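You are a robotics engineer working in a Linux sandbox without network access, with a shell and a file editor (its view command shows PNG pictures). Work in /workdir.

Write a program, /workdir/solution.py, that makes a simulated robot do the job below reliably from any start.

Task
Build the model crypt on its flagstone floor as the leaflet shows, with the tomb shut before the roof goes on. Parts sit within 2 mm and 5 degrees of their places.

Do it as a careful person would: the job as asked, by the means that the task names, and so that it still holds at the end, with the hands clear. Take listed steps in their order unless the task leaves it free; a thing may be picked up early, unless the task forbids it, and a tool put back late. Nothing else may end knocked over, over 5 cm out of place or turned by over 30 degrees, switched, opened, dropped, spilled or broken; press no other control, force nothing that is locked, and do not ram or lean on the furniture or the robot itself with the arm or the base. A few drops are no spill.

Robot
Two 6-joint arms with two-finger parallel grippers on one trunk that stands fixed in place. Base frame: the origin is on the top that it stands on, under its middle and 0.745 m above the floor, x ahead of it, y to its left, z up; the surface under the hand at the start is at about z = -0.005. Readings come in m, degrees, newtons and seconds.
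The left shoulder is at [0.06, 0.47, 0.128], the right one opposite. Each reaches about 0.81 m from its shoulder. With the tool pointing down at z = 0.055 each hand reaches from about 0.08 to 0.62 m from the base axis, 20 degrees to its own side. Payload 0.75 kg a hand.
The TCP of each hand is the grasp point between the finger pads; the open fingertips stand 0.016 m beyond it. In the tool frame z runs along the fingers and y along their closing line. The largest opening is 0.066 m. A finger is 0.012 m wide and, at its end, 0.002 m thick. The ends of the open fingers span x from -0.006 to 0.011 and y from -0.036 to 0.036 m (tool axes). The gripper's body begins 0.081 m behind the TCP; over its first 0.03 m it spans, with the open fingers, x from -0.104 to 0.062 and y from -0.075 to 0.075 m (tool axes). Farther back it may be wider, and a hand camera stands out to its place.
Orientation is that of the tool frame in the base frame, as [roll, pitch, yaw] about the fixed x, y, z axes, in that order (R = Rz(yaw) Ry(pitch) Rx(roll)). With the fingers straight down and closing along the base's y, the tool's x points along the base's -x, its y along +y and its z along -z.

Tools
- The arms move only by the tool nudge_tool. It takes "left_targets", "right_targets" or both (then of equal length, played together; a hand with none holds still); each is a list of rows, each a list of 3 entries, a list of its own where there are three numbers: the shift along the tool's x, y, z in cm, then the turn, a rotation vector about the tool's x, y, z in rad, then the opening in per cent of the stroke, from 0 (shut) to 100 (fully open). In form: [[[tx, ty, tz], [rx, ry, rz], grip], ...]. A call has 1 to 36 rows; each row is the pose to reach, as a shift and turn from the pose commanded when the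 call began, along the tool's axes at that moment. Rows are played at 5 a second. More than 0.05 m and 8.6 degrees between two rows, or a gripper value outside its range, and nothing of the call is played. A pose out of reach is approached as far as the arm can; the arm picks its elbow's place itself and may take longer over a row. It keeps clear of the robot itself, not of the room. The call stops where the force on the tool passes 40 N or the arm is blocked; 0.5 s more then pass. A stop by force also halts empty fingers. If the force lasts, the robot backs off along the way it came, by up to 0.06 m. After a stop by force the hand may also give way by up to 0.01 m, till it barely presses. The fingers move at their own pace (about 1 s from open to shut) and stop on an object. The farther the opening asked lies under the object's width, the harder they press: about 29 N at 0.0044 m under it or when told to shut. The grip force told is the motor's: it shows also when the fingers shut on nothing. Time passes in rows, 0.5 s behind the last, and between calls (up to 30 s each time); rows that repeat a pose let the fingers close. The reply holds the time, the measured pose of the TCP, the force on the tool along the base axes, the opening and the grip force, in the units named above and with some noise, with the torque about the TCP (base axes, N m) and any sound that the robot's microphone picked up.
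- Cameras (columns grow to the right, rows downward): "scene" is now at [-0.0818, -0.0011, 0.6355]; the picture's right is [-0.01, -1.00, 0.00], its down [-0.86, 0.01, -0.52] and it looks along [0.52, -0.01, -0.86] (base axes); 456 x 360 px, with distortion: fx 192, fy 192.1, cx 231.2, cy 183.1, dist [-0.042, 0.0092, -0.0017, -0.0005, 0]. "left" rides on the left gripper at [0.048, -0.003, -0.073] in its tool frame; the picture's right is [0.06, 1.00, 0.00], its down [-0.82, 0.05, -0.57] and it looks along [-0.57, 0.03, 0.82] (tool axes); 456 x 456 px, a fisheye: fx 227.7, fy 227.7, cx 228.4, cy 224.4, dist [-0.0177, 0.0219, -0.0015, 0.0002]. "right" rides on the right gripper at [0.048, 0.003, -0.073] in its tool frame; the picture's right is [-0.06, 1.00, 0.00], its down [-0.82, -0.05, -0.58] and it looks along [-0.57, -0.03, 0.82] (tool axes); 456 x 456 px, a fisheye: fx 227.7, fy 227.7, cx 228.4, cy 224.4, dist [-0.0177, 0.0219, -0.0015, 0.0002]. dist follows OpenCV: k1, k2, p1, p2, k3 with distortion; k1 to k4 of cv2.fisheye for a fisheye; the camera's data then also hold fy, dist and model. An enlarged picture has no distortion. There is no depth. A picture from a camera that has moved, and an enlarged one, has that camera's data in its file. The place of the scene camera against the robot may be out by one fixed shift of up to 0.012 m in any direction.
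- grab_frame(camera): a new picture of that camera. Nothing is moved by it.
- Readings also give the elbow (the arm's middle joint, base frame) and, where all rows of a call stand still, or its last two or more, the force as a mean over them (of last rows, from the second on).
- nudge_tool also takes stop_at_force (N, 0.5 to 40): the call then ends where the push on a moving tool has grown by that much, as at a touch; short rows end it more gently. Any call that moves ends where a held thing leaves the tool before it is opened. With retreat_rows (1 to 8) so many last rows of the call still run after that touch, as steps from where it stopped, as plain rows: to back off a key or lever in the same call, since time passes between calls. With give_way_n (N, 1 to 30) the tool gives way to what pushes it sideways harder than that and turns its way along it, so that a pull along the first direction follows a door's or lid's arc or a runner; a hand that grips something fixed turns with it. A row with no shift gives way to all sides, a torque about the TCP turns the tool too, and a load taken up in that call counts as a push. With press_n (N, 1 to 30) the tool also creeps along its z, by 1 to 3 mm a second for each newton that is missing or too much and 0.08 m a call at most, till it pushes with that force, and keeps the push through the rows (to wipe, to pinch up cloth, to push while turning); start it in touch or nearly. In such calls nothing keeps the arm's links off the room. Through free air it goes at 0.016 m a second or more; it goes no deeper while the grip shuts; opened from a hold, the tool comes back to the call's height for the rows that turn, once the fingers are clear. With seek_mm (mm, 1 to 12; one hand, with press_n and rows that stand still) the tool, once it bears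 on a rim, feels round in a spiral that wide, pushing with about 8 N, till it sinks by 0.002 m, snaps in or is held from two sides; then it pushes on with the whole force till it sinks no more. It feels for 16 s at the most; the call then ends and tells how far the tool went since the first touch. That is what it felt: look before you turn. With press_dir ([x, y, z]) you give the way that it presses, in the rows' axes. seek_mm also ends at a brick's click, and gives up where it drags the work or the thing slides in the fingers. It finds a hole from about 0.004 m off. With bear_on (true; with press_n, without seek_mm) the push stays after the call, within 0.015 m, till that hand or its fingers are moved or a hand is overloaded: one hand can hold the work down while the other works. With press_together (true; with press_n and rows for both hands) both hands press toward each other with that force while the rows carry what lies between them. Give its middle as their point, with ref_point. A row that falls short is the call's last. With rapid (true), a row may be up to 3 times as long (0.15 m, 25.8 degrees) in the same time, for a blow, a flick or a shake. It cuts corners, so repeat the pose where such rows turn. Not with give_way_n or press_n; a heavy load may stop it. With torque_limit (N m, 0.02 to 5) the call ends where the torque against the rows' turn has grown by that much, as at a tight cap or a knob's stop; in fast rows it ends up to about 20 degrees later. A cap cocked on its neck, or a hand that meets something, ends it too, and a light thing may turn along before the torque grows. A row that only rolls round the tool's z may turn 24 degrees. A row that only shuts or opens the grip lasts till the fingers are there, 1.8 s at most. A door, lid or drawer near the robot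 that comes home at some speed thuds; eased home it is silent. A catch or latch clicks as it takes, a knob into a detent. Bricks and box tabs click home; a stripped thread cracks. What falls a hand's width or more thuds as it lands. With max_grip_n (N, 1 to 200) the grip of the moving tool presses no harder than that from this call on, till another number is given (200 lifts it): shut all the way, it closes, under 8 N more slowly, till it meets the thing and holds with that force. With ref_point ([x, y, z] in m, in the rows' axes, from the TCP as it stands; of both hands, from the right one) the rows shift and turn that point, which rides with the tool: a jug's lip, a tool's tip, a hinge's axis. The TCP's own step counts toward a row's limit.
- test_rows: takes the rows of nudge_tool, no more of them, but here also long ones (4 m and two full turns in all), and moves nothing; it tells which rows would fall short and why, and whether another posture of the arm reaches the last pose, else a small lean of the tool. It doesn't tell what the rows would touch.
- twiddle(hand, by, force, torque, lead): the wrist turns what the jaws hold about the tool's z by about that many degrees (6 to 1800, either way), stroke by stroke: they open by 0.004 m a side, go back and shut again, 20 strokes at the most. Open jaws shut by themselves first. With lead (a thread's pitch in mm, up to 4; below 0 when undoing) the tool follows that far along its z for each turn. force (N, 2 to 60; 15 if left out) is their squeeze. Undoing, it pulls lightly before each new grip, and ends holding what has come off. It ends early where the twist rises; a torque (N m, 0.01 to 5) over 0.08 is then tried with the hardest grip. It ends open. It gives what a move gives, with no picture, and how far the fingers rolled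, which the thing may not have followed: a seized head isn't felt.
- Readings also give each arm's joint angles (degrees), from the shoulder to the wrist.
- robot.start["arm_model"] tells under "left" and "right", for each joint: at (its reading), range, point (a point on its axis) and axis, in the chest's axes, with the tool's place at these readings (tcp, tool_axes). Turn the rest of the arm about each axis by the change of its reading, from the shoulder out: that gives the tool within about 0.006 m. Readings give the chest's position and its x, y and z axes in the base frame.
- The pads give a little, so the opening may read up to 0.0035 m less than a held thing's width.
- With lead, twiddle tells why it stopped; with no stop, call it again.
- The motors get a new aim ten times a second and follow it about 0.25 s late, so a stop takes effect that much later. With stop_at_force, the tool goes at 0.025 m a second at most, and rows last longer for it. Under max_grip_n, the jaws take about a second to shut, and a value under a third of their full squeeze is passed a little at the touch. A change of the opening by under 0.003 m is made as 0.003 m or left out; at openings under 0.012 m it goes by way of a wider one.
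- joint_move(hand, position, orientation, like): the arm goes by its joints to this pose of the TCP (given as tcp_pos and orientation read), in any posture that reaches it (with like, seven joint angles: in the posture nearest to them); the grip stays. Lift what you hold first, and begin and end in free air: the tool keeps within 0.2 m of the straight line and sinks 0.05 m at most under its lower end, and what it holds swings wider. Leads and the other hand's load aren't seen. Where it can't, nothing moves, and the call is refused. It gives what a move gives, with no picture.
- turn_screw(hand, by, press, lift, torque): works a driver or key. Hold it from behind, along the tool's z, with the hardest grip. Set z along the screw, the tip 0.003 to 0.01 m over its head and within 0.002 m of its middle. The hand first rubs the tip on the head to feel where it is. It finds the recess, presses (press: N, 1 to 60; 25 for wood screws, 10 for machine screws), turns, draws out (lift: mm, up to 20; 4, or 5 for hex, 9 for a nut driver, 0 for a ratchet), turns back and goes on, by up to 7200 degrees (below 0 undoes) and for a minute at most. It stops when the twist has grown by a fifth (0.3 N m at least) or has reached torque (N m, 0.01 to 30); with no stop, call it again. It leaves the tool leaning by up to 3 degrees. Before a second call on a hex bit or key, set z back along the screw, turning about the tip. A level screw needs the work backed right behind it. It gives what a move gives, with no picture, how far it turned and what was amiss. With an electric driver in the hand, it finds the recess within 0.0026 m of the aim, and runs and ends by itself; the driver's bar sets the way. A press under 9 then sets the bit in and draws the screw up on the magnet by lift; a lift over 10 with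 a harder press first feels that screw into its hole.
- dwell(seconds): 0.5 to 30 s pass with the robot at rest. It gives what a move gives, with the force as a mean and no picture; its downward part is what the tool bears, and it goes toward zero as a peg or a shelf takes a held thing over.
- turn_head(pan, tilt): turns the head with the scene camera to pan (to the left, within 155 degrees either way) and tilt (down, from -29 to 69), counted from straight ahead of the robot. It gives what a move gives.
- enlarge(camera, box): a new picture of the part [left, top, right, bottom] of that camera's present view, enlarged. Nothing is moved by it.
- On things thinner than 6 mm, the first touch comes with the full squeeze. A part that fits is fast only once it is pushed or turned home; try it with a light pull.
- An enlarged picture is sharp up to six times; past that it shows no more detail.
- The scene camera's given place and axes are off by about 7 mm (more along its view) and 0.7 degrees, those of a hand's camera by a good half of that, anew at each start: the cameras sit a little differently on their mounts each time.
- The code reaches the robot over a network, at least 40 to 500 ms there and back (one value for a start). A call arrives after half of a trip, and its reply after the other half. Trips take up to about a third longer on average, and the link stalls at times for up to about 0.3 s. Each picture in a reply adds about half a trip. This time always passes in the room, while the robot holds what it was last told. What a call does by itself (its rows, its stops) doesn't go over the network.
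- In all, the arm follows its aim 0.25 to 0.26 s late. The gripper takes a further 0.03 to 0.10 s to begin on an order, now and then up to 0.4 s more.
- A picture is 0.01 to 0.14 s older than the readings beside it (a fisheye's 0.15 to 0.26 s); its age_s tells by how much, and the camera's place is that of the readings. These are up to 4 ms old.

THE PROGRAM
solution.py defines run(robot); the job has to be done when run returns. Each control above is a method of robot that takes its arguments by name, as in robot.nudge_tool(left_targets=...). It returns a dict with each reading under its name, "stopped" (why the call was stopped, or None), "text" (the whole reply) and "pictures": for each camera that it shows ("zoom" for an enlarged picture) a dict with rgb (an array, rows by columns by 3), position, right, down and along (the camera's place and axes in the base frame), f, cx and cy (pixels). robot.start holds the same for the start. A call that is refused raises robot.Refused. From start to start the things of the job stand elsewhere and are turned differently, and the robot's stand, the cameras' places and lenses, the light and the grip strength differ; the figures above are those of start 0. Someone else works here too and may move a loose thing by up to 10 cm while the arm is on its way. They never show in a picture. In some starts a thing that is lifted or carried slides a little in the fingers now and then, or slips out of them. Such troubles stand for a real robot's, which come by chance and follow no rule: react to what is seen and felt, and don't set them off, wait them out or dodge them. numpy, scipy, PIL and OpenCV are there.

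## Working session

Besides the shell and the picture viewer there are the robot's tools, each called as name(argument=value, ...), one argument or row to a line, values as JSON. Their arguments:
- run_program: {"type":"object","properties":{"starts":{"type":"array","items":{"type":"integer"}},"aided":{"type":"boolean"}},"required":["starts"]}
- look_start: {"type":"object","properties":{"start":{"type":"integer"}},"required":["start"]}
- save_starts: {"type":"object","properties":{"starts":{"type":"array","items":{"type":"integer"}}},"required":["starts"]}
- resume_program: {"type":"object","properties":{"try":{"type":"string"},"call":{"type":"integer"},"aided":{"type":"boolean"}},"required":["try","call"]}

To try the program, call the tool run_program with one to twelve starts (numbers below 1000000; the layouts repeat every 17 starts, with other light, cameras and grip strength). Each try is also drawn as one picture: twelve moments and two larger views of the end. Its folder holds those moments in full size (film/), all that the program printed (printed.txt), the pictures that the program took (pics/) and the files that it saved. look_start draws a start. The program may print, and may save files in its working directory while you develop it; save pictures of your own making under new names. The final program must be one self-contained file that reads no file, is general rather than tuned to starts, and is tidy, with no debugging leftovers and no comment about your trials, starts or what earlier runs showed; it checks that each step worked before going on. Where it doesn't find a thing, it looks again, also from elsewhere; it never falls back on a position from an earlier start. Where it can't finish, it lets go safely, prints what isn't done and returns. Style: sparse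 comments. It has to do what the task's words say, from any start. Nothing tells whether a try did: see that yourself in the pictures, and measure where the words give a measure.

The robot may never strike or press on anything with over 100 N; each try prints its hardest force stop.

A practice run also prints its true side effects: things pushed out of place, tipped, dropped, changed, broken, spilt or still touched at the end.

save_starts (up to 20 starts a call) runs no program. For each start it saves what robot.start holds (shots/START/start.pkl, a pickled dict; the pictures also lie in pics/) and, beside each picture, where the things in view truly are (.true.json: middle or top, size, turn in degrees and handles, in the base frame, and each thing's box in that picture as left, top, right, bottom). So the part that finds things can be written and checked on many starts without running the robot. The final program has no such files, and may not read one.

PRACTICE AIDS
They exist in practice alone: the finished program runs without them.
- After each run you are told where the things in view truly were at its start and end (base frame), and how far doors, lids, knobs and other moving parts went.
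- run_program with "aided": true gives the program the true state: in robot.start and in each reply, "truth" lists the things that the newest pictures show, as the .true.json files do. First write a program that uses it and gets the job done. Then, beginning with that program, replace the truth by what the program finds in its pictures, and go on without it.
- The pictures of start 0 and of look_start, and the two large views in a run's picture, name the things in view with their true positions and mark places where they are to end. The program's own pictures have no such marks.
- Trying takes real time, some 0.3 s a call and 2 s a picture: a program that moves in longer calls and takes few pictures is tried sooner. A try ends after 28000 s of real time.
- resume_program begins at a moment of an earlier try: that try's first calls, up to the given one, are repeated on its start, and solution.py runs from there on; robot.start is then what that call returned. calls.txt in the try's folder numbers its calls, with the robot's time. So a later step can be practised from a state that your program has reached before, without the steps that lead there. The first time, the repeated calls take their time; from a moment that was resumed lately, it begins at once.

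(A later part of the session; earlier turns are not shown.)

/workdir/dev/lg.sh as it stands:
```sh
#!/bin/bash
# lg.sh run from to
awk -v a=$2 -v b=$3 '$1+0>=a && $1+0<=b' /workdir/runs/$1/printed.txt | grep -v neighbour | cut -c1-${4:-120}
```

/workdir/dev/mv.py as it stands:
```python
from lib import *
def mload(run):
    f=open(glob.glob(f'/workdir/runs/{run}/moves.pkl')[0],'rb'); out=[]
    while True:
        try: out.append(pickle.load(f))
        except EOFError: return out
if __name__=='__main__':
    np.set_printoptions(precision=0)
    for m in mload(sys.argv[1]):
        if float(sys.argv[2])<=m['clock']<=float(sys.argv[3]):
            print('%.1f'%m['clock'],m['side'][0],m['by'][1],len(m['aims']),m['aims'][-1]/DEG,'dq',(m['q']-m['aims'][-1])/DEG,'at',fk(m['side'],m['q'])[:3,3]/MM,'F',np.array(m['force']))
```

View /workdir/pics/a.png

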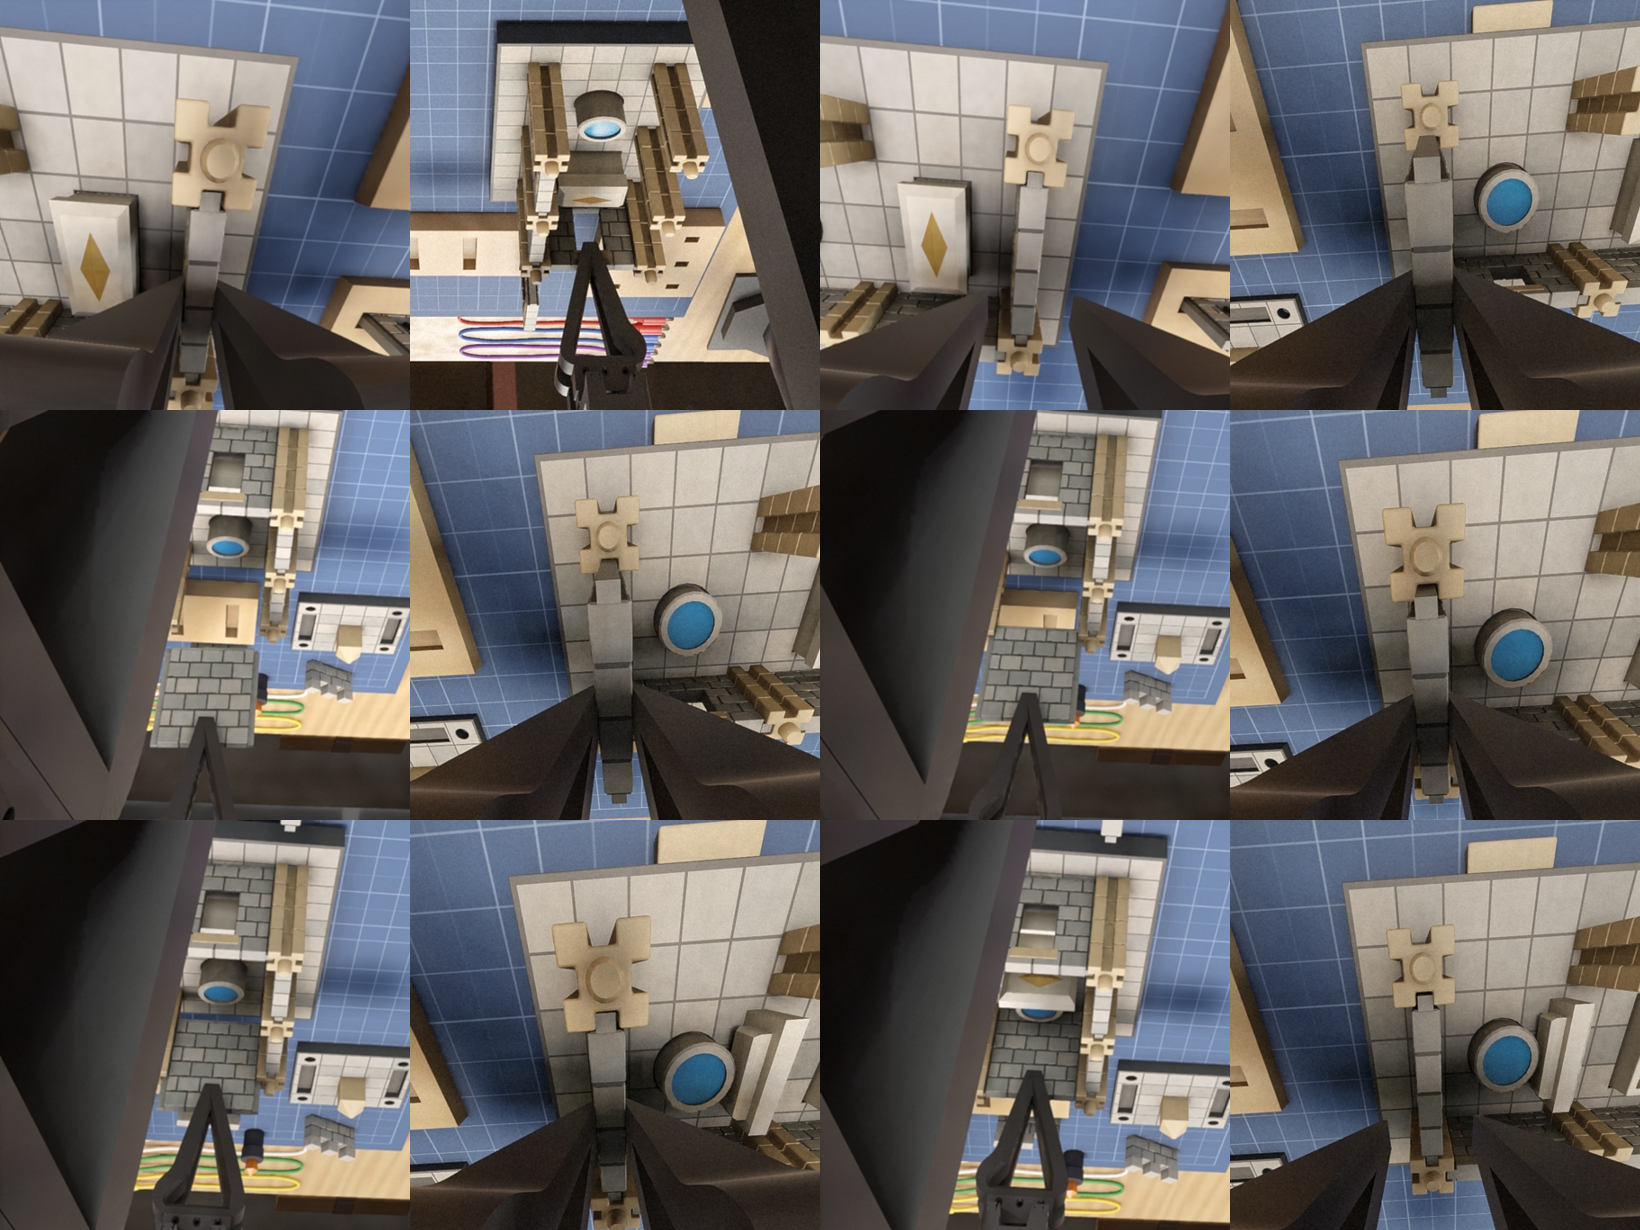

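```bash
cd /workdir/dev && python3 mv.py 042_start145 610 632; head -3 ../runs/042_start145/calls.txt | cut -c1-300; awk '{print}' ../runs/042_start145/calls.txt | grep -n -i "thud\|click\|sound" | head; grep -E " 6(1[89]|2[0-9])\.[0-9]" ../runs/042_start145/calls.txt | cut -c1-200; tail -25 ../runs/042_start145/calls.txt | cut -c1-100
```

```text
612.2 r lower 3 [60. 27. 72. -5. 77. 62.] dq [0. 1. 0. 0. 0. 0.] at [323. -42. 119.] F [-0.  0.  2.]
613.7 r lower 3 [60. 27. 72. -5. 75. 63.] dq [-0.  1. -0. -0.  0.  0.] at [323. -42. 111.] F [0. 1. 1.]
615.4 r lower 3 [60. 28. 73. -5. 74. 62.] dq [-0.  0.  0.  0.  0.  0.] at [322. -42. 104.] F [ 0. -0.  3.]
616.9 r lower 3 [60. 28. 74. -5. 73. 63.] dq [-0.  1.  0.  0.  0. -0.] at [323. -42.  94.] F [-1. -2.  0.]
618.1 r lower 2 [60. 27. 74. -5. 73. 62.] dq [-0.  2.  0. -0.  0.  0.] at [322. -42.  95.] F [ 5.  8. -2.]
621.3 r lower 3 [60. 28. 76. -4. 71. 62.] dq [ 0.  1.  0. -0.  0.  0.] at [323. -42.  88.] F [3. 4. 1.]
622.8 r lower 3 [60. 29. 76. -5. 70. 63.] dq [-0.  1.  0.  0.  0. -0.] at [323. -43.  80.] F [-1. -2.  1.]
624.3 r lower 3 [60. 29. 77. -4. 69. 62.] dq [-0.  0. -0. -0.  1. -0.] at [322. -42.  76.] F [ 2.  2. 11.]
625.8 r lower 3 [60. 29. 77. -5. 68. 62.] dq [-0.  0. -0.  0.  1.  0.] at [322. -42.  76.] F [-1.  0. 12.]
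628.9 r lower 2 [60. 29. 77. -4. 68. 62.] dq [ 0.  0. -0. -0.  1.  0.] at [322. -42.  76.] F [ 0.  2. 12.]
630.0 r release 1 [60. 28. 77. -4. 69. 62.] dq [-0.  1.  1.  0.  0. -0.] at [322. -42.  76.] F [-1. -2. -1.]
631.7 r release 3 [60. 28. 77. -4. 69. 62.] dq [-0.  1.  1. -0.  0. -0.] at [323. -42.  76.] F [ 1.  0. -0.]
1 1.2 s turn_head
2 2.4 s dwell
3 2.6 s grab_frame
343 618.1 s nudge_tool
344 618.5 s enlarge
345 619.2 s enlarge
346 621.3 s nudge_tool
347 622.8 s nudge_tool
348 624.3 s nudge_tool
349 625.8 s nudge_tool
350 626.2 s enlarge
351 626.9 s enlarge
352 628.9 s nudge_tool
420 747.2 s nudge_tool
421 747.5 s enlarge
422 748.1 s enlarge
423 748.6 s enlarge
424 749.1 s enlarge
425 749.6 s enlarge
426 750.2 s enlarge
427 750.7 s enlarge
428 751.2 s enlarge
429 751.7 s enlarge
430 752.2 s enlarge
431 752.7 s enlarge
432 753.3 s enlarge
433 753.8 s enlarge
434 754.3 s enlarge
435 754.9 s enlarge
436 755.4 s enlarge
437 756.0 s enlarge
438 756.5 s enlarge
439 757.1 s enlarge
440 757.6 s enlarge
441 758.1 s enlarge
442 758.7 s enlarge
443 759.3 s enlarge
444 759.9 s enlarge
```

```bash
cd /workdir && cat src/g_arm.py
```

```text
# ---------------------------------------------------------------- arms

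STROKE = 0.066
OUT_OF_REACH = "out of reach"


def pixels(lens, T, pts):
    """Where the points show in the whole picture of the camera that stands at T."""
    p = apply(inv(T), pts)
    radius = np.maximum(norm(p[:, :2]), 1e-9)
    angle = np.arctan2(radius, p[:, 2])
    r = angle if lens["model"] == "fisheye" else np.tan(np.minimum(angle, 1.1))
    r = r * (1 + lens["dist"][0] * r ** 2 + lens["dist"][1] * r ** 4)
    return p[:, :2] * (lens["f"] * r / radius)[:, None] + (lens["cx"], lens["cy"])


def enlarge(robot, camera, lens, middle, share):
    size = np.array(lens["rgb"].shape[1::-1])
    low = np.clip(middle - size * share / 2, 0, size * (1 - share))
    box = [int(round(n)) for n in np.r_[low, low + size * share]]
    return robot.enlarge(camera=camera, box=box)["pictures"]["zoom"]


class Head:
    """The scene camera; fix corrects its given pose."""

    def __init__(self, robot, pan=0):
        robot.turn_head(pan=pan, tilt=58)
        robot.dwell(seconds=0.5)
        self.robot, self.fix = robot, np.eye(4)
        self.lens = robot.grab_frame(camera="scene")["pictures"]["scene"]
        self.given = View(self.lens).T

    @property
    def camera(self):
        return self.fix @ self.given

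    def look(self, pts):
        """A picture of the points, from as many enlargements as that takes."""
        uv = pixels(self.lens, self.camera, pts)
        stride = np.array(self.lens["rgb"].shape[1::-1]) / 6.6
        corner = uv.min(0) - -np.ptp(uv, axis=0) % stride / 2
        middles = corner + (np.unique((uv - corner) // stride, axis=0) + 0.5) * stride
        view = View(stitch([enlarge(self.robot, "scene", self.lens, middle, 1 / 5.8) for middle in middles]))
        view.T = self.fix @ view.T
        return view


class Arm:
    """One arm. fix holds its calibration: base pose, joint offsets, camera mount, and sag under load.

    hold is the pose of the held thing in the tool's frame. bias is added to the aim of fine moves.
    Once it has struck something the arm is wary, and moves slowly.
    """

    PRIOR = np.r_[[10 * MM] * 3, np.array([0.15, 0.15, 0.6, 1.2, 1.2, 1.2, 2.5, 2, 2.2]) * DEG,
                  [3.5 * MM] * 3, [0.3 * DEG] * 3, np.array([0.6, 0.6, 0.3, 0.3]) * DEG]

    def __init__(self, robot, side):
        self.robot, self.side = robot, side
        self.lens = robot.start["pictures"][side]
        self.learnt, self.bias = np.zeros((2, 6)), np.zeros(6)
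        self.aim, self.opening, self.halt, self.wary = None, STROKE, "", False
        self.held, self.hold = None, None
        self.unlearn()
        self.read(robot.start)
        self.mount = inv(fk(side, self.q)) @ View(self.lens).T

    def read(self, reply):
        R = Rotation.from_euler("xyz", reply[self.side + "_orientation"], degrees=True).as_matrix()
        sign = -1 if self.side == "left" else 1
        q = np.delete(reply[self.side + "_joint angles"], 2) * DEG * (sign, 1, 1, sign, 1, sign)
        weight = np.array([1e4] * 3 + [600] * 3)
        J = jacobian(self.side, q) * weight[:, None]
        miss = delta(fk(self.side, q), pose(reply[self.side + "_tcp_pos"], R)) * weight
        self.q = q + np.linalg.solve(J.T @ J + np.eye(6) * 600 ** 2, J.T @ miss)
        self.width, self.reply = reply[self.side + "_gripper_width"], reply

    @property
    def shut(self):
        return self.width < 4 * MM

    # calibration

    def unlearn(self):
        self.fix, self.doubt, self.sightings, self.tips = np.zeros(len(self.PRIOR)), np.diag(self.PRIOR), [], np.eye(4)

    @property
    def calibrated(self):
        return len(self.sightings) >= 5

    def levers(self, q):
        """Measures of the weight that the shoulder, elbow, forearm and wrist bear."""
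        elbow, wrist, T = chain(self.side, q)
        out = rz(q[0])[:, 0]
        near, far = (elbow - SHOULDER[self.side]) @ out, (wrist + 0.07 * T[:3, 2] - SHOULDER[self.side]) @ out
        return np.r_[far + 0.8 * near, far - near, np.cross(T[:3, 2], EZ) @ jacobian(self.side, q)[3:, 3:5]]

    def offsets(self, q):
        return self.fix[6:12] + np.r_[0, self.fix[18:] * self.levers(q), 0]

    @property
    def base(self):
        return moved(np.eye(4), self.fix[:6])

    @property
    def eye(self):
        return moved(self.mount, self.fix[12:18])

    @property
    def camera(self):
        return self.flange(self.q) @ self.eye

    @property
    def T(self):
        return self.tool(self.q)

    def flange(self, q):
        return self.base @ fk(self.side, q + self.offsets(q))

    def tool(self, q):
        return self.flange(q) @ self.tips

    def joints(self, T):
        """The readings at which the fingers truly stand at T; for many poses, without the share of the load."""
        q = ik(self.side, inv(self.base) @ T @ inv(self.tips))
        return q - (self.fix[6:12] if q.ndim > 1 else self.offsets(q - self.fix[6:12]))

    def influence(self, q, point):
        """How each calibration value moves a point that rides with the camera."""
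        T = self.flange(q)
        J = carried(jacobian(self.side, q + self.offsets(q)), point - T[:3, 3])
        mount = carried(np.kron(np.eye(2), T[:3, :3]), point - apply(T, self.eye[:3, 3]))
        return np.c_[carried(np.eye(6), point), J, mount, J[:, 1:5] * self.levers(q)]

    def uncertainty(self, point):
        return np.c_[1.5 * self.influence(self.q, point) @ self.doubt, spread(0.5, 0.2)]

    def learn(self, view, seen, known, L):
        """Calibrates on a thing that stands at known and was seen at seen, with the spread L."""
        self.sightings.append((view.q, inv(view.T) @ seen, known, inv(compact(np.c_[L, spread(0.25, 0.08)]))))
        for step in range(4):
            H, b = np.diag(self.PRIOR ** -2), -self.fix / self.PRIOR ** 2
            for q, relative, known, W in self.sightings:
                guess = self.flange(q) @ self.eye @ relative
                J, miss = W @ self.influence(q, guess[:3, 3]), W @ delta(guess, known)
                trust = 1 / (1 + miss @ miss / 25) if step else 1
                H, b = H + trust * J.T @ J, b + trust * J.T @ miss
            self.fix = self.fix + np.linalg.solve(H, b)
        self.doubt = root(inv(H))

    def look(self, pts):
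        uv = pixels(self.lens, self.camera, pts)
        share = np.clip(np.ptp(uv, axis=0).max() / len(self.lens["rgb"]), 1 / 6, 0.62)
        view = View(enlarge(self.robot, self.side, self.lens, (uv.min(0) + uv.max(0)) / 2, share))
        miss = delta(fk(self.side, self.q), view.T @ inv(self.mount))
        self.q = view.q = self.q + np.linalg.lstsq(jacobian(self.side, self.q), miss, rcond=0.01)[0]
        view.T = self.camera
        return view

    def find_tips(self):
        view = self.look(apply(self.T, [(0.01, -0.045, 0.02), (-0.01, 0.045, -0.01)]))
        fit = Fit(finger_shape(self.width), self.T, spread(2.5, 0.2), [(view, ())])
        note('tips', fit.score, (inv(self.T) @ fit.T)[:3, 3] / MM, self.fix[:18] / np.r_[U, [DEG] * 6, U])  #dev
        if fit.score > 0.5:
            self.tips = self.tips @ pose((inv(self.T) @ fit.T)[:3, 3])

    # motion

    def band(self, q):
        """How far each joint stands from its aim while it turns up (first row) or down (second row)."""
        shoulder, elbow = self.levers(q)[:2]
        return self.learnt + DEG * np.array([[-0.25, 0.1 + 0.6 * shoulder, 0.45 * elbow, -0.2, -0.04, -0.3],
                                             [0.25, 0.3 + 2.5 * shoulder, 0.2 + 2.7 * elbow, 0.2, 0.22, 0.3]])

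    def send(self, aims, opening):
        for i in range(0, len(aims), 36):
            start, self.aim = self.commanded(), None
            steps = [inv(fk(self.side, start)) @ fk(self.side, a) for a in aims[i:i + 36]]
            before = (self.q, start)  #dev
            self.nudge([(S[:3, 3], rotvec(S[:3, :3])) for S in steps], opening)
            moves(self, before, aims[i:i + 36])  #dev
            if self.halt:
                raise Trouble("the arm stopped: " + self.halt)
            self.aim = aims[i + len(steps) - 1]

    def nudge(self, steps, opening):
        grip = float(np.clip(100 * opening / STROKE, 0, 100))
        rows = [[(shift * 100).tolist(), turn.tolist(), grip] for shift, turn in steps]
        self.read(self.robot.nudge_tool(**{self.side + "_targets": rows}))
        self.opening = opening
        self.halt = self.reply["stopped"] or (OUT_OF_REACH if OUT_OF_REACH in self.reply["text"] else "")
        self.wary |= "force" in self.halt

    def back_off(self):
        """Rises a little after a halt, when the commanded pose is known only roughly."""
        up = fk(self.side, self.q)[2, :3]
        self.nudge([(up * k * 0.01, 0 * up) for k in (1, 2, 3, 4)], self.opening)

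    def commanded(self):
        """The joints' aim, from which rows count. If it isn't known, one is set at which the arm stays put."""
        if self.aim is None:
            aim = self.q - self.band(self.q).mean(0)
            T = fk(self.side, aim)
            angles = Rotation.from_matrix(T[:3, :3]).as_euler("xyz", degrees=True)
            self.read(self.robot.joint_move(hand=self.side, position=T[:3, 3].tolist(), orientation=angles.tolist(),
                                            like=list(self.reply[self.side + "_joint angles"])))
            self.aim = aim
        return self.aim

    def follow(self, path, pace=0.03, opening=None, wait=0, rest=1):
        """Moves through the joint readings in path, by about pace per row, allowing for friction and sag."""
        knots, pace = np.array([self.q] + list(path)), min(pace, 0.012) if self.wary else pace
        steps = [jacobian(self.side, (a + b) / 2) @ (b - a) for a, b in zip(knots, knots[1:])]
        cost = np.r_[0, np.cumsum([max(norm(d[:3]) / pace, norm(d[3:]) / (6.5 * DEG), 1e-6) for d in steps])]
        cost += np.r_[0, np.cumsum(np.abs(np.diff(knots, axis=0)).max(1))] / (60 * DEG)
        at = np.linspace(0, cost[-1], math.ceil(cost[-1]) + 1)
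        if len(at) > 3:
            at = np.r_[0, at[1] * 0.35, at[1:-1], at[-1] - at[1] * 0.3, at[-1]]
        qs = np.array([np.interp(at, cost, column) for column in knots.T]).T
        way, aims = np.zeros(6), []
        for a, b in zip(qs, qs[1:]):
            way = np.clip(way + (b - a) / (0.05 * DEG), -1, 1)
            low, high = self.band(b)
            aims.append(b - (low + high) / 2 + way * (high - low) / 2)
        aims = [self.commanded()] * wait + aims + aims[-1:] * rest
        self.send(self.in_short_steps(aims), self.opening if opening is None else opening)
        return way * (np.abs(qs[-1] - qs[max(len(qs) - 4, 0)]) > 0.25 * DEG)

    def in_short_steps(self, aims):
        done, todo = [self.commanded()], aims[::-1]
        while todo:
            d = delta(fk(self.side, done[-1]), fk(self.side, todo[-1]))
            if norm(d[:3]) > 0.046 or norm(d[3:]) > 8 * DEG:
                todo.append((done[-1] + todo[-1]) / 2)
            else:
                done.append(todo.pop())
        return done[1:]

    def travel(self, path, **how):
        """A move through free air, from which the friction of the joints is learnt."""
        way = self.follow(path, **how)
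        miss = np.clip(self.q - self.aim - self.band(self.q), -0.4 * DEG, 0.4 * DEG)
        self.learnt += 0.12 * miss * [way > 0.9, way < -0.9]

    def line(self, A, B):
        steps = np.linspace(0, 1, 2 + int(norm(A[:3, 3] - B[:3, 3]) / 0.01))[1:]
        path = np.array([self.joints(blend(A, B, t)) for t in steps])
        low = self.joints(min(A, B, key=lambda T: T[2, 3]))
        return list(np.clip(low + wrap(path - low), *LIMITS))

    def rise(self, height, pace=0.01):
        self.travel(self.line(self.T, shifted(self.T, height * EZ)), pace=pace)

    def grip(self, opening, rows=4):
        self.send([self.commanded()] * rows, opening)
```

```bash
cd /workdir && cat src/h_plan.py; sed -n 268,280p src/i_build.py
```

```text
# ---------------------------------------------------------------- planning

# How far the fingers open beyond a part, how many mm their tips and the rest of the hand keep clear, and the cost.
Tier = collections.namedtuple("Tier", "gap tips hand cost")
TIERS = [Tier(8 * MM, 4, 12, 0.0), Tier(5 * MM, 2, 7, 0.7), Tier(2.5 * MM, 0, 2, 3.0)]
MARGINS = (0, 2, 4, 7, 12, 20)
TIP = np.array([5.5, 0, 16]) * MM


def hand_points():
    """Points on the gripper: place, the side that they move to as it opens, whether they face outward."""
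    rows = []
    for z, side, outer in itertools.product((16, 13, 10, 6, 1, -5, -12, -20, -29, -39, -49, -60, -71), SIDES, (0, 1)):
        low, high, y = (np.interp(z, (-49, -20, 16), values) for values in
                        ((-23, -12.5, 0.5), (23, 17.5, 10.5), (31, 18, 2) if outer else (6.5, 3.6, 0)))
        rows += [(x, side * y, z, side, outer) for x in np.linspace(low, high, 3)]
    for box in HAND_BOXES:
        grid = np.array(list(itertools.product(*[np.linspace(a, b, 2 + (b - a) // 19) for a, b in box])))
        rows += [(*p, 0, 0) for p in grid[np.any((grid == grid[0]) | (grid == grid[-1]), 1)]]
    return np.array(rows) * (MM, MM, MM, 1, 1)


HAND_POINTS = hand_points()


def hand_at(poses, widths, gap):
    """The gripper's points at each pose, with the fingers' backs a gap farther out than the width asks."""
    apart = HAND_POINTS[:, 3] * (np.reshape(widths, (-1, 1)) / 2 + gap * HAND_POINTS[:, 4])
    return (HAND_POINTS[:, :3] + apart[..., None] * EY) @ poses[:, :3, :3].transpose(0, 2, 1) + poses[:, None, :3, 3]


def grasps_of(kind):
    """The tool's poses in the thing's frame, their widths and their costs."""
    found = []
    for (rank, (axis, point, width)), angle in itertools.product(enumerate(kind.holds), range(0, 360, 10)):
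        R = np.c_[np.roll(axis, 1), axis, np.cross(np.roll(axis, 1), axis)] @ ry(angle * DEG)
        for depth, cost in ((3, 0), (-1, 0.7), (-5, 2)):
            G = pose(np.multiply(point, MM), R) @ pose(EZ * depth * MM - TIP)
            hand = HAND_POINTS[:, :3] + EY * HAND_POINTS[:, 3:4] * (width / 2 + 1.5) * MM
            pinched = apply(G, [TIP - 3.5 * MM * EZ])[0]
            on_part = np.all((kind.shape.low < pinched) & (pinched < kind.shape.high))
            if on_part and kind.shape.distance(apply(G, hand)).min() > 0:
                found.append((G, width * MM, cost + 0.4 * min(rank, 2)))
    return [np.array(column) for column in zip(*found)]


GRASPS = {kind: grasps_of(kind) for kind in PARTS}


class Terrain:
    """The height of everything on the bench in mm, widened by each of the margins."""

    LOW, SIZE = np.array([-0.25, -0.8, TABLE]), np.array([1050, 1600])

    def __init__(self, bench, without=()):
        solids = [apply(t.T, corners) for t in bench.things if t not in without for corners in t.shape.corners]
        solids += [corners + EZ * TABLE for corners in TRUNK.corners]
        solids.append(apply(bench.mat, oblong(*2 * bench.mat_half, 0)))
        top = np.zeros(self.SIZE, np.uint8)
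        for pts in sorted(solids, key=lambda p: p[:, 2].max()):
            cells = np.round((pts - self.LOW) / MM).astype(np.int32)
            cv2.fillConvexPoly(top, cv2.convexHull(cells[:, [1, 0]]), int(np.clip(cells[:, 2].max(), 0, 255)))
        discs = [cv2.getStructuringElement(cv2.MORPH_ELLIPSE, (2 * m + 1, 2 * m + 1)) for m in MARGINS]
        self.maps, self.failures = np.array([cv2.dilate(top, disc) for disc in discs]), bench.failures

    def height(self, pts, margin):
        cells = np.clip(((pts[..., :2] - self.LOW[:2]) / MM + 0.5).astype(int), 0, self.SIZE - 1)
        top = self.maps[np.searchsorted(MARGINS, margin), cells[..., 0], cells[..., 1]]
        return TABLE + top * MM + 0.05 * (top == 255)

    def slack(self, poses, widths, tips=0, hand=0, gap=0):
        """How far the hand could sink from each pose before it comes nearer to something than these margins."""
        bulky = HAND_POINTS[:, 2] < -10 * MM
        pts = hand_at(poses, widths, gap)
        room = pts[..., 2] - self.height(pts, np.where(bulky, hand, tips))
        return (room - MM * np.where(bulky, hand, tips / 2)).min(1)

    def tiers(self, poses, widths):
        """For each pose the first tier at which the hand is clear, or one past the last."""
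        found, widths = np.zeros(len(poses), int), np.broadcast_to(widths, len(poses))
        for k, tier in enumerate(TIERS):
            which = np.flatnonzero(found == k)
            found[which] += self.slack(poses[which], widths[which], tier.tips, tier.hand, tier.gap) < 0
        return found

    def misgivings(self, poses):
        """The cost of each pose for being like one that did not work."""
        return sum(cost * np.maximum(1 - norm(norm((poses - T) * (1, 1, 1, 15))), 0) for T, cost in self.failures)

    def spots(self, radius):
        """Level, empty places between the arms, the roomiest first."""
        top = self.maps[0, ::4, ::4]
        step = cv2.morphologyEx(top, cv2.MORPH_GRADIENT, np.ones((3, 3)))
        level, room = (4 * MM * cv2.distanceTransform(mask.astype(np.uint8), cv2.DIST_L2, 5)
                       for mask in (step == 0, top < (MAT - TABLE) / MM + 2))
        xy = np.indices(top.shape).transpose(1, 2, 0) * 4 * MM + self.LOW[:2]
        worth = np.minimum(room, 0.09) + 0.04 - 0.1 * np.abs(xy[..., 1])
        worth *= (level > radius + 0.006) & (room > radius + 0.012) & np.all(np.abs(xy - (0.28, 0)) < (0.21, 0.33), -1)
        found = []
        while worth.max() > 0 and len(found) < 7:
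            cell = np.unravel_index(worth.argmax(), worth.shape)
            found.append(np.r_[xy[cell], TABLE + top[cell] * MM])
            worth *= norm(xy - xy[cell]) > 0.08
        return found


def base_room(arm, poses, widths):
    """How far the hand stays from the box round its arm's base, which the robot doesn't let it enter."""
    room = np.ones(len(poses))
    near = norm(poses[:, :2, 3] - SHOULDER[arm.side][:2]) < 0.24
    if near.any():
        aims = np.array([fk(arm.side, q - arm.band(q).mean(0)) for q in arm.joints(poses[near])])
        pts = hand_at(aims, np.broadcast_to(widths, near.shape)[near], TIERS[0].gap) - SHOULDER[arm.side] * EY
        room[near] = norm(np.maximum(np.abs(pts) - (0.162, 0.093, 0.082), 0)).min(1)
    return room


def strain(arm, poses, widths):
    """The cost of an arm's posture at tool poses from which it must be able to rise."""
    low, high = arm.joints(poses), arm.joints(shifted(poses, 0.07 * EZ))
    room = np.minimum(np.minimum(low, high) - LIMITS[0], LIMITS[1] - np.maximum(low, high)) / DEG
    wrist = poses[:, :3, 3] - HAND * poses[:, :3, 2] - SHOULDER[arm.side]
    fine = (room.min(1) > 0) & (room[:, 2] > 6) & (np.abs(low - high).max(1) < 0.9) & (wrist[:, 2] > 0)
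    cost = np.sum(np.maximum(1 - room / (5, 5, 27, 15, 8, 15), 0) ** 2 * (1, 1, 4, 1, 1, 1), 1)
    cost += 2 * np.maximum(1 - norm(wrist[:, :2]) / 0.2, 0) + 0.06 * (low[:, 5] ** 2 + low[:, 3] ** 2)
    clear = base_room(arm, poses[fine], np.broadcast_to(widths, len(poses))[fine])
    cost[fine] += np.interp(clear / MM, (0.5, 3, 9), (5, 2, 0), left=np.inf)
    return np.where(fine, cost, np.inf)


class Placement:
    """A thing at the pose T, and the cost of each grasp of it there by each arm."""

    def __init__(self, kind, T, arms, terrain, extra=0.0):
        G, widths, _ = GRASPS[kind]
        self.poses, self.extra = T @ kind.turns, extra
        tools = self.poses[:, None] @ G
        steep = (tools[..., 2, 2] < -0.3) & (np.abs(tools[..., 2, 1]) < (0.2 if kind.fold == ROUND else 0.6))
        tools, widths = tools[steep], np.broadcast_to(widths, steep.shape)[steep]
        slant = 2.5 * (1 + tools[:, 2, 2]) ** 2 + 2 * np.abs(tools[:, 2, 1])
        cost = np.array([strain(arm, tools, widths) for arm in arms]) + slant + terrain.misgivings(tools)
        near = np.isfinite(cost).any(0)
        cost[:, near] += np.take([tier.cost for tier in TIERS] + [np.inf], terrain.tiers(tools[near], widths[near]))
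        table = np.full((len(arms),) + steep.shape, np.inf)
        table[:, steep] = cost
        self.cost, self.turn = table.min(1), table.argmin(1)


class Leg:
    """The best way to carry a thing between two placements in one grasp G; frees is a part that it makes room for."""

    def __init__(self, thing, arms, start, end):
        G, widths, costs = GRASPS[thing.kind]
        total = start.cost + costs + end.cost + end.extra
        a, k = np.unravel_index(total.argmin(), total.shape)
        self.thing, self.arm, self.G, self.width, self.cost = thing, arms[a], G[k], widths[k], total[a, k]
        self.start, self.end = start.poses[start.turn[a, k]], end.poses[end.turn[a, k]]
        self.goal = self.frees = None


def free_places(kind, terrain):
    """The poses in which a thing can be put down on the bench, each with a cost."""
    for spot, (rank, rest) in itertools.product(terrain.spots(kind.shape.radius), enumerate(kind.rests)):
        for R in kind.spun(rest, 30):
            T = pose(R=R)
            foot = np.r_[apply(T, kind.shape.middle)[:2], apply(T, kind.shape.vertices)[:, 2].min()]
            yield shifted(T, spot - foot), 2.5 + 1.5 * min(rank, 1)


def stopovers(kind, arms, terrain):
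    return [Placement(kind, T, arms, terrain, cost) for T, cost in free_places(kind, terrain)]


def way_down(arm, terrain):
    """A free place for the held part, and the tool pose that lets go there, tipped or raised to keep the hand clear."""
    kind, options = arm.held.kind, []
    for (T, cost), turn, tip in itertools.product(free_places(kind, terrain), kind.turns, (0, 15, 30, 45)):
        place = T @ turn
        tipped = kind.turned(place, unit(np.cross(EZ, place[:3, :3] @ arm.hold[2, :3])) * tip * DEG)
        ground, foot = (apply(X, kind.shape.vertices)[:, 2].min() for X in (place, tipped))
        options.append((place, shifted(tipped, EZ * (ground - foot)) @ inv(arm.hold), cost + tip / 5))
    if not options:
        raise Trouble("there is no free place for the " + arm.held.name)
    places, tools, costs = map(np.array, zip(*options))
    costs += strain(arm, tools, arm.width) + 4 * tools[:, 2, 2] + terrain.misgivings(tools)
    tier, near = TIERS[1], np.argsort(costs)[:2000]
    lifts = np.maximum(-terrain.slack(tools[near], arm.width, tier.tips, tier.hand, tier.gap), 0)
    k = np.argmin(costs[near] + 250 * lifts)
    return places[near[k]], shifted(tools[near[k]], EZ * lifts[k])


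def first_leg(thing, arms, terrain, start, end):
    """The first leg of the cheapest way from start to end, by way of the table where that is better."""
    ends = [end]
    if Leg(thing, arms, start, end).cost > 3:
        ends += stopovers(thing.kind, arms, terrain)
        costs, extras = np.array([p.cost for p in ends]), np.array([p.extra for p in ends])
        onward = np.where(extras, np.inf, 0)
        for _ in range(3):
            best = (costs + onward[:, None, None]).min(0) + GRASPS[thing.kind][2]
            onward = np.minimum(onward, extras + (costs + best).min((1, 2)))
        for placement, value in zip(ends, onward):
            placement.extra = value
    legs = [Leg(thing, arms, start, placement) for placement in ends]
    leg = min(legs, key=lambda x: x.cost)
    return leg, leg is legs[0]


def leg_aside(bench, arms, thing):
    terrain = Terrain(bench, [thing])
    start = Placement(thing.kind, thing.T, arms, terrain)
    return min((Leg(thing, arms, start, end) for end in stopovers(thing.kind, arms, terrain)), key=lambda x: x.cost)


def hindrances(bench, arms, stuck):
    """The parts that might be taken away to let the fingers reach a part, the most promising first."""
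    def freed_by(others):
        return np.isfinite(Placement(stuck.kind, stuck.T, arms, Terrain(bench, [stuck, *others])).cost).any()

    def gap(thing):
        return thing.shape.distance(apply(inv(thing.T) @ stuck.T, stuck.shape.marks(4 * MM)[:, PLACE])).min()

    if not freed_by([]):
        movable = [t for t in bench.things if t.kind.holds and t is not stuck and t.tries < 3 and not bench.locked(t)]
        near = sorted((t for t in movable if gap(t) < 0.03), key=lambda t: gap(t) + bool(t.goal))[:7]
        for count in (1, 2, 3):
            yield from itertools.chain(*filter(freed_by, itertools.combinations(near, count)))
        yield from near


def legs_toward(bench, arms, goals, loose):
    """Matches loose parts to the goals, and gives the first move for each, the most urgent first."""
    parts = [t for t in loose if t.name in [goal.name for goal in goals]]
    table, options = np.full((len(parts), len(goals)), 100.0), {}
    for i, thing in enumerate(parts):
        terrain = Terrain(bench, [thing])
        start = Placement(thing.kind, thing.T, arms, terrain)
        for j, goal in enumerate(goals):
            if goal.name == thing.name:
                end = Placement(thing.kind, bench.floor.T @ goal.T, arms, terrain)
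                far = norm(thing.T[:3, 3] - end.poses[0, :3, 3])
                table[i, j] = min(Leg(thing, arms, start, end).cost, 4.5) + far - 20 * (far < 0.03)
                options[i, j] = (terrain, start, end)

    def urgency(pair):
        return 10 * np.minimum(options[pair][2].cost, 5).mean() - table[pair]

    for i, j in sorted(filter(options.get, zip(*linear_sum_assignment(table))), key=urgency, reverse=True):
        leg, direct = first_leg(parts[i], arms, *options[i, j])
        leg.goal = goals[j] if direct else None
        yield leg


def legs_freeing(bench, arms, parts):
    for stuck in parts:
        for thing in hindrances(bench, arms, stuck):
            leg = leg_aside(bench, arms, thing)
            leg.frees = stuck
            yield leg


def useful_legs(bench, arms, goals):
    """Moves that clear the floor, bring a part to one of the goals, free such a part, or uncover a lost one."""
    names, later = [goal.name for goal in goals], GOALS[GOALS.index(goals[-1]):]
    loose = [t for t in bench.things if t.kind.holds and not t.goal]
    strays, parts = list(filter(bench.on_floor, loose)), [t for t in loose if t.name in names]
    yield from legs_toward(bench, arms, goals, strays)
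    yield from (leg_aside(bench, arms, thing) for thing in strays)
    yield from legs_freeing(bench, arms, strays)
    yield from legs_toward(bench, arms, goals, parts)
    yield from legs_freeing(bench, arms, parts)
    bench.mistakes += parts
    for lost, thing in itertools.product(bench.lost, loose + [t for t in bench.things if t.goal in later]):
        near = norm((thing.middle - lost.middle)[:2]) < (0.05 if thing.goal else 0.075)
        if near and lost.name in names and not parts and not bench.locked(thing):
            yield leg_aside(bench, arms, thing)


def next_leg(bench, arms, goals):
    for leg in useful_legs(bench, arms, goals):
        if np.isfinite(leg.cost):
            return leg
    raise Trouble("no way is found to the " + " or the ".join(sorted({goal.name for goal in goals})))


def route(arm, T, terrain):
    """Joint readings that lead up, across and down to the tool pose T, drawing the arm in where it has to."""
    load = apply(arm.hold, thinned(arm.held.shape.marks(6 * MM)[:, PLACE], 400)) if arm.held else TIP[None]
    start, tried = arm.T, []
    lowest = min(start[2, 3], T[2, 3]) + 0.025 if arm.held else 0.115
    for level, tuck in sorted(itertools.product(lowest + np.arange(0, 0.22, 0.015), (0, 10, 20, 35)),
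                              key=lambda way: way[0] + way[1] / 150):
        a, b = (shifted(X, EZ * max(level - X[2, 3], 0)) for X in (start, T))
        up, down = arm.line(start, a), arm.line(T, b)[::-1] + arm.line(T, T)
        t = np.linspace(0, 1, 4 + int(np.abs((up[-1] - down[0]) * (3, 3, 2, 1, 1, 0.6)).max() / (5 * DEG)))[:, None]
        across = up[-1] + t * (down[0] - up[-1]) + (1 - (2 * t - 1) ** 4) * (0, -1, 1, 0, 0, 0) * tuck * DEG
        across = np.clip(across, *LIMITS)
        poses = np.array([arm.tool(q) for q in across])
        pts = load @ poses[:, :3, :3].transpose(0, 2, 1) + poses[:, None, :3, 3]
        risk = 0
        for margin, weight in ((20, 1), (7, 10)):
            room = np.minimum(terrain.slack(poses, arm.width if arm.held else STROKE, margin, margin),
                              (pts[..., 2] - terrain.height(pts, margin)).min(1) - margin * MM)
            risk += weight * np.clip(-room, 0, 0.02).sum()
        tried.append((risk + 0.001 * len(tried), up + list(across[1:-1]) + down))
        if not risk:
            return tried[-1][1]
    note('route is tight', 1e3 * min(x[0] for x in tried), int(np.argmin([x[0] for x in tried])))  #dev
    return min(tried, key=lambda x: x[0])[1]
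    def inspect(self):
        """Looks over the crypt, from more sides where there is doubt, and takes misplaced parts for loose again."""
        centre, parts = apply(self.bench.floor.T, (0, 0, 0.04)), self.bench.built[1:]
        near, far = sorted(self.arms, key=lambda a: norm(a.T[:3, 3] - centre))
        verdicts = dict.fromkeys(parts, 0)
        for arm, swing in ((near, 0), (near, 25), (far, 0)):
            view = self.look_at(arm, centre, 0.115, 0.21, swing, 20 + swing / 2)
            self.check_crypt(arm, view)
            for thing in parts:
                verdicts[thing] += self.check_seated(arm, view, thing)
            parts = [t for t in parts if verdicts[t] < 0]
            note('INSPECT', [t.name for t in parts], keep('inspect', view, self, arm))  #dev
            if all(map(self.bench.locked, parts)):  # a part that sits well vouches for those that bear it
```

```bash
cd /workdir && grep -E " 73[4-8]\.[0-9]" runs/042_start145/calls.txt; cp runs/042_start145/cp00736.6.pkl dev/resume.pkl; cat src/*.py > solution.py; cd dev; ./lg.sh 042_start147 440 560 150
```

```text
415 734.1 s nudge_tool
416 736.6 s nudge_tool
417 737.0 s enlarge
447   crypt 0.67 0.60 700 [0.4 0.1 0.1 -0.2 -0.2 -0.1]
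447   side head 0.72 0.72 [-0.0 0.3 0.0 -0.0 -0.1 0.1]
447   hold 0.51 [51.0 51.2 51.6] 0.99 [2.8 0.4 1.3 -0.3 -0.2 0.1] k53 k54
453   hover 2 [-0.1 -0.3 -0.3] [0.0 -0.1 0.9 -0.1 0.1 0.1]
455   crypt 0.68 0.58 700 [-0.3 -0.0 -0.2 -0.1 -0.0 0.0]
455   side head 0.64 0.73 [0.5 0.6 -0.4 -0.0 -0.2 0.1]
455   hold 0.54 [53.5 53.3 53.3] 0.94 [-0.7 -0.3 -0.2 0.6 -0.4 0.5] k55 k56
455   seat 2.19 2.09 [-0.2 0.4 2.1 -0.4 0.1 -0.6]
458   lower -5.00 [0.5 -0.2 0.5 -0.5 -0.1 -0.2]
458   crypt 0.67 0.58 700 [0.0 -0.0 -0.2 0.0 -0.0 -0.0]
458   side head 0.63 0.72 [0.6 0.6 -0.2 -0.0 -0.2 0.1]
458   hold 0.51 [50.7 50.7 50.8] 0.94 [0.2 0.1 0.2 -0.1 -0.0 -0.0] k57 k58
458   seat 0.46 0.36 [0.2 -0.0 0.3 -0.5 -0.1 -0.1]
462   lower -3.50 [0.7 -0.8 0.5 -0.1 -0.1 -0.0]
462 INSERTED pillar 1
467   crypt 0.63 0.55 700 [1.0 -5.2 0.4 0.1 -0.2 -1.1]
467   seated pillar 0.59 0.59 0.97 [0.3 0.0 0.9] 0.19
467 LEG right pillar to [0.0 -40.0 0.0] 0.04 [10.1 10.2]
481 identify pillar 0.48 0.48 1.00 [0.2 -0.5 1.3 0.2 -0.2 0.4] k60
486   down 0 0.49 [-0.1 0.3 -0.1 0.2 0.0 0.0] [-0.3 -0.7 0.3 0.0 -0.2 0.6]
488   grip 19.20 [-0.7 -0.0 0.5 -0.1 -0.1 0.6]
492   crypt 0.46 0.18 700 [3.0 2.5 0.2 0.0 0.3 -4.3]
504 recheck floor 0.34 [3.0 1.9 0.2 -0.1 0.1 -4.3]
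504 survey k61 {} []
532   hold 0.54 [53.8 53.8 53.6] 1.00 [0.3 -0.3 -0.4 0.3 0.3 0.3] k62
536   lower 23.79 [-0.8 -0.1 23.7 -0.1 0.0 0.3]
538   lower 15.67 [1.1 0.6 16.8 -0.1 0.0 -0.1]
540   lower 8.80 [0.1 0.8 9.1 -0.1 0.1 -0.2]
542   lower 8.00 [-0.1 -0.0 7.8 0.2 -0.3 0.4]
544   lower -0.22 [-0.6 1.5 1.7 0.5 0.3 -0.2]
546   lower -5.00 [-1.0 3.0 1.8 0.9 -0.1 -0.2]
556   crypt 0.52 0.52 700 [0.2 -0.2 -0.5 0.1 -0.2 -0.0]
556   seated well 0.59 0.59 0.91 [0.1 0.1 0.1] -0.06
556   seated pillar 0.48 0.48 0.99 [0.2 0.2 0.2] -0.17
556   seated lid 0.54 0.54 1.00 [0.6 0.1 0.6] -0.18
556   seated pillar 0.42 0.42 1.00 [0.3 0.0 0.8] 0.08
556   seated pillar 0.46 0.46 0.99 [0.1 0.0 0.6] -0.06
556   seated pillar 0.40 0.40 0.95 [0.3 0.0 0.6] 0.08
556   seated pillar 0.52 0.52 0.44 [0.2 0.1 0.2] 0.14
556   seated tomb 0.33 0.41 0.11 [0.6 0.4 0.3] -0.47
556 INSPECT [] k63
556 LEG right pillar to [0.0 -40.0 0.0] 0.23 [0.0 0.2]
```

```bash
cd /workdir/dev; ./lg.sh 042_start147 400 447 150; python3 mv.py 042_start147 455 495; rm -f ../pics/a.png; python3 kv.py 042_start147 1.2 3 55 56 57 58 59 60 && echo ok
```

```text
401   crypt 0.77 0.62 700 [-0.7 -1.4 -0.1 0.2 -0.0 -0.0]
401   side head 0.31 0.73 [1.0 0.6 -0.3 -0.2 -0.2 -0.1]
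401   hold 0.46 [45.7 45.7 45.8] 1.00 [-0.8 -0.9 -2.0 1.3 0.2 0.3] k45 k46
404   hover 1 [0.4 -0.2 -0.3] [-0.1 0.1 0.2 -0.0 0.0 0.0]
406   crypt 0.73 0.62 700 [0.1 0.1 -0.1 0.0 0.1 0.0]
406   side head 0.23 0.72 [0.6 0.5 -0.1 -0.3 -0.3 -0.1]
406   hold 0.47 [47.1 47.1 47.1] 0.99 [-0.1 0.0 -0.2 -0.1 -0.3 -0.2] k47 k48
406   seat 1.51 1.41 [-0.2 -0.5 1.4 0.4 -0.1 0.3]
409   lower -5.00 [-0.0 0.3 0.0 0.2 -0.3 -0.1]
409   crypt 0.74 0.62 700 [-0.2 -0.1 0.0 -0.0 0.0 0.0]
409   side head 0.23 0.73 [0.9 0.6 -0.0 -0.2 -0.3 -0.1]
409   hold 0.45 [45.5 45.4 45.4] 0.99 [0.2 0.1 0.1 -0.1 0.4 0.1] k49 k50
409   seat -0.17 -0.27 [0.3 0.7 -0.3 -0.4 -0.2 -0.1]
413   lower -3.50 [0.4 0.5 0.1 -0.2 -0.2 -0.1]
413 INSERTED pillar 1
418   crypt 0.70 0.60 700 [0.6 0.0 -0.0 0.1 -0.0 -0.1]
418   seated pillar 0.44 0.44 0.99 [0.5 0.1 0.2] 0.23
418 LEG left pillar to [80.0 -40.0 0.0] 0.84 [39.9 49.6]
431 identify pillar 0.66 0.69 1.00 [-0.6 -2.0 0.6 -2.8 0.7 0.8] k52
436   down 0 0.64 [0.1 0.1 -0.1 0.1 -0.2 0.1] [-0.1 1.0 -0.0 0.1 -0.1 0.1]
439   grip 19.00 [0.2 0.9 0.4 -0.0 0.2 -0.0]
447   crypt 0.67 0.60 700 [0.4 0.1 0.1 -0.2 -0.2 -0.1]
447   side head 0.72 0.72 [-0.0 0.3 0.0 -0.0 -0.1 0.1]
447   hold 0.51 [51.0 51.2 51.6] 0.99 [2.8 0.4 1.3 -0.3 -0.2 0.1] k53 k54
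458.5 l lower 3 [-58.  28.  95. -62.  23.  81.] dq [ 0.  0.  0.  0.  1. -0.] at [306. -59.  69.] F [-1.  3.  7.]
461.8 l lower 2 [-58.  28.  94. -61.  23.  79.] dq [ 0.  0.  1.  1.  0. -1.] at [307. -59.  69.] F [-3.  6.  4.]
463.0 l release 1 [-58.  27.  94. -60.  24.  79.] dq [-0.  1.  0. -0.  0.  0.] at [307. -60.  69.] F [ 1. -2. -1.]
464.8 l release 3 [-58.  27.  94. -60.  24.  79.] dq [-0.  1.  0. -0.  0.  0.] at [307. -60.  69.] F [ 1. -0.  0.]
467.4 l travel 8 [-58.  22.  90. -49.  28.  65.] dq [ 0.  2.  1. -0.  0.  1.] at [307. -60. 114.] F [ 1. -1. -4.]
474.5 l travel 24 [ -1.  -9. 101.   3.  87.  88.] dq [-0.  1.  0. -0. -0. -0.] at [378. 475. 220.] F [ 4. -2.  1.]
480.9 r travel 26 [71. 31. 68.  5. 68. -8.] dq [-0.  0.  0.  0.  0. -0.] at [226.  47. 108.] F [0. 0. 2.]
485.5 r travel 9 [71. 33. 73.  5. 61. -9.] dq [ 0.  0.  1. -0.  0. -0.] at [227.  46.  68.] F [-1.  1.  3.]
488.4 r pick 4 [71. 33. 73.  5. 61. -9.] dq [ 0.  0.  1.  0. -0. -0.] at [227.  47.  68.] F [1. 2. 4.]
491.7 r travel 11 [ 61.  32.  68.   8.  68. -31.] dq [ 0.  1.  0. -0.  0.  0.] at [304.  17.  94.] F [-0.  1.  2.]
ok
```

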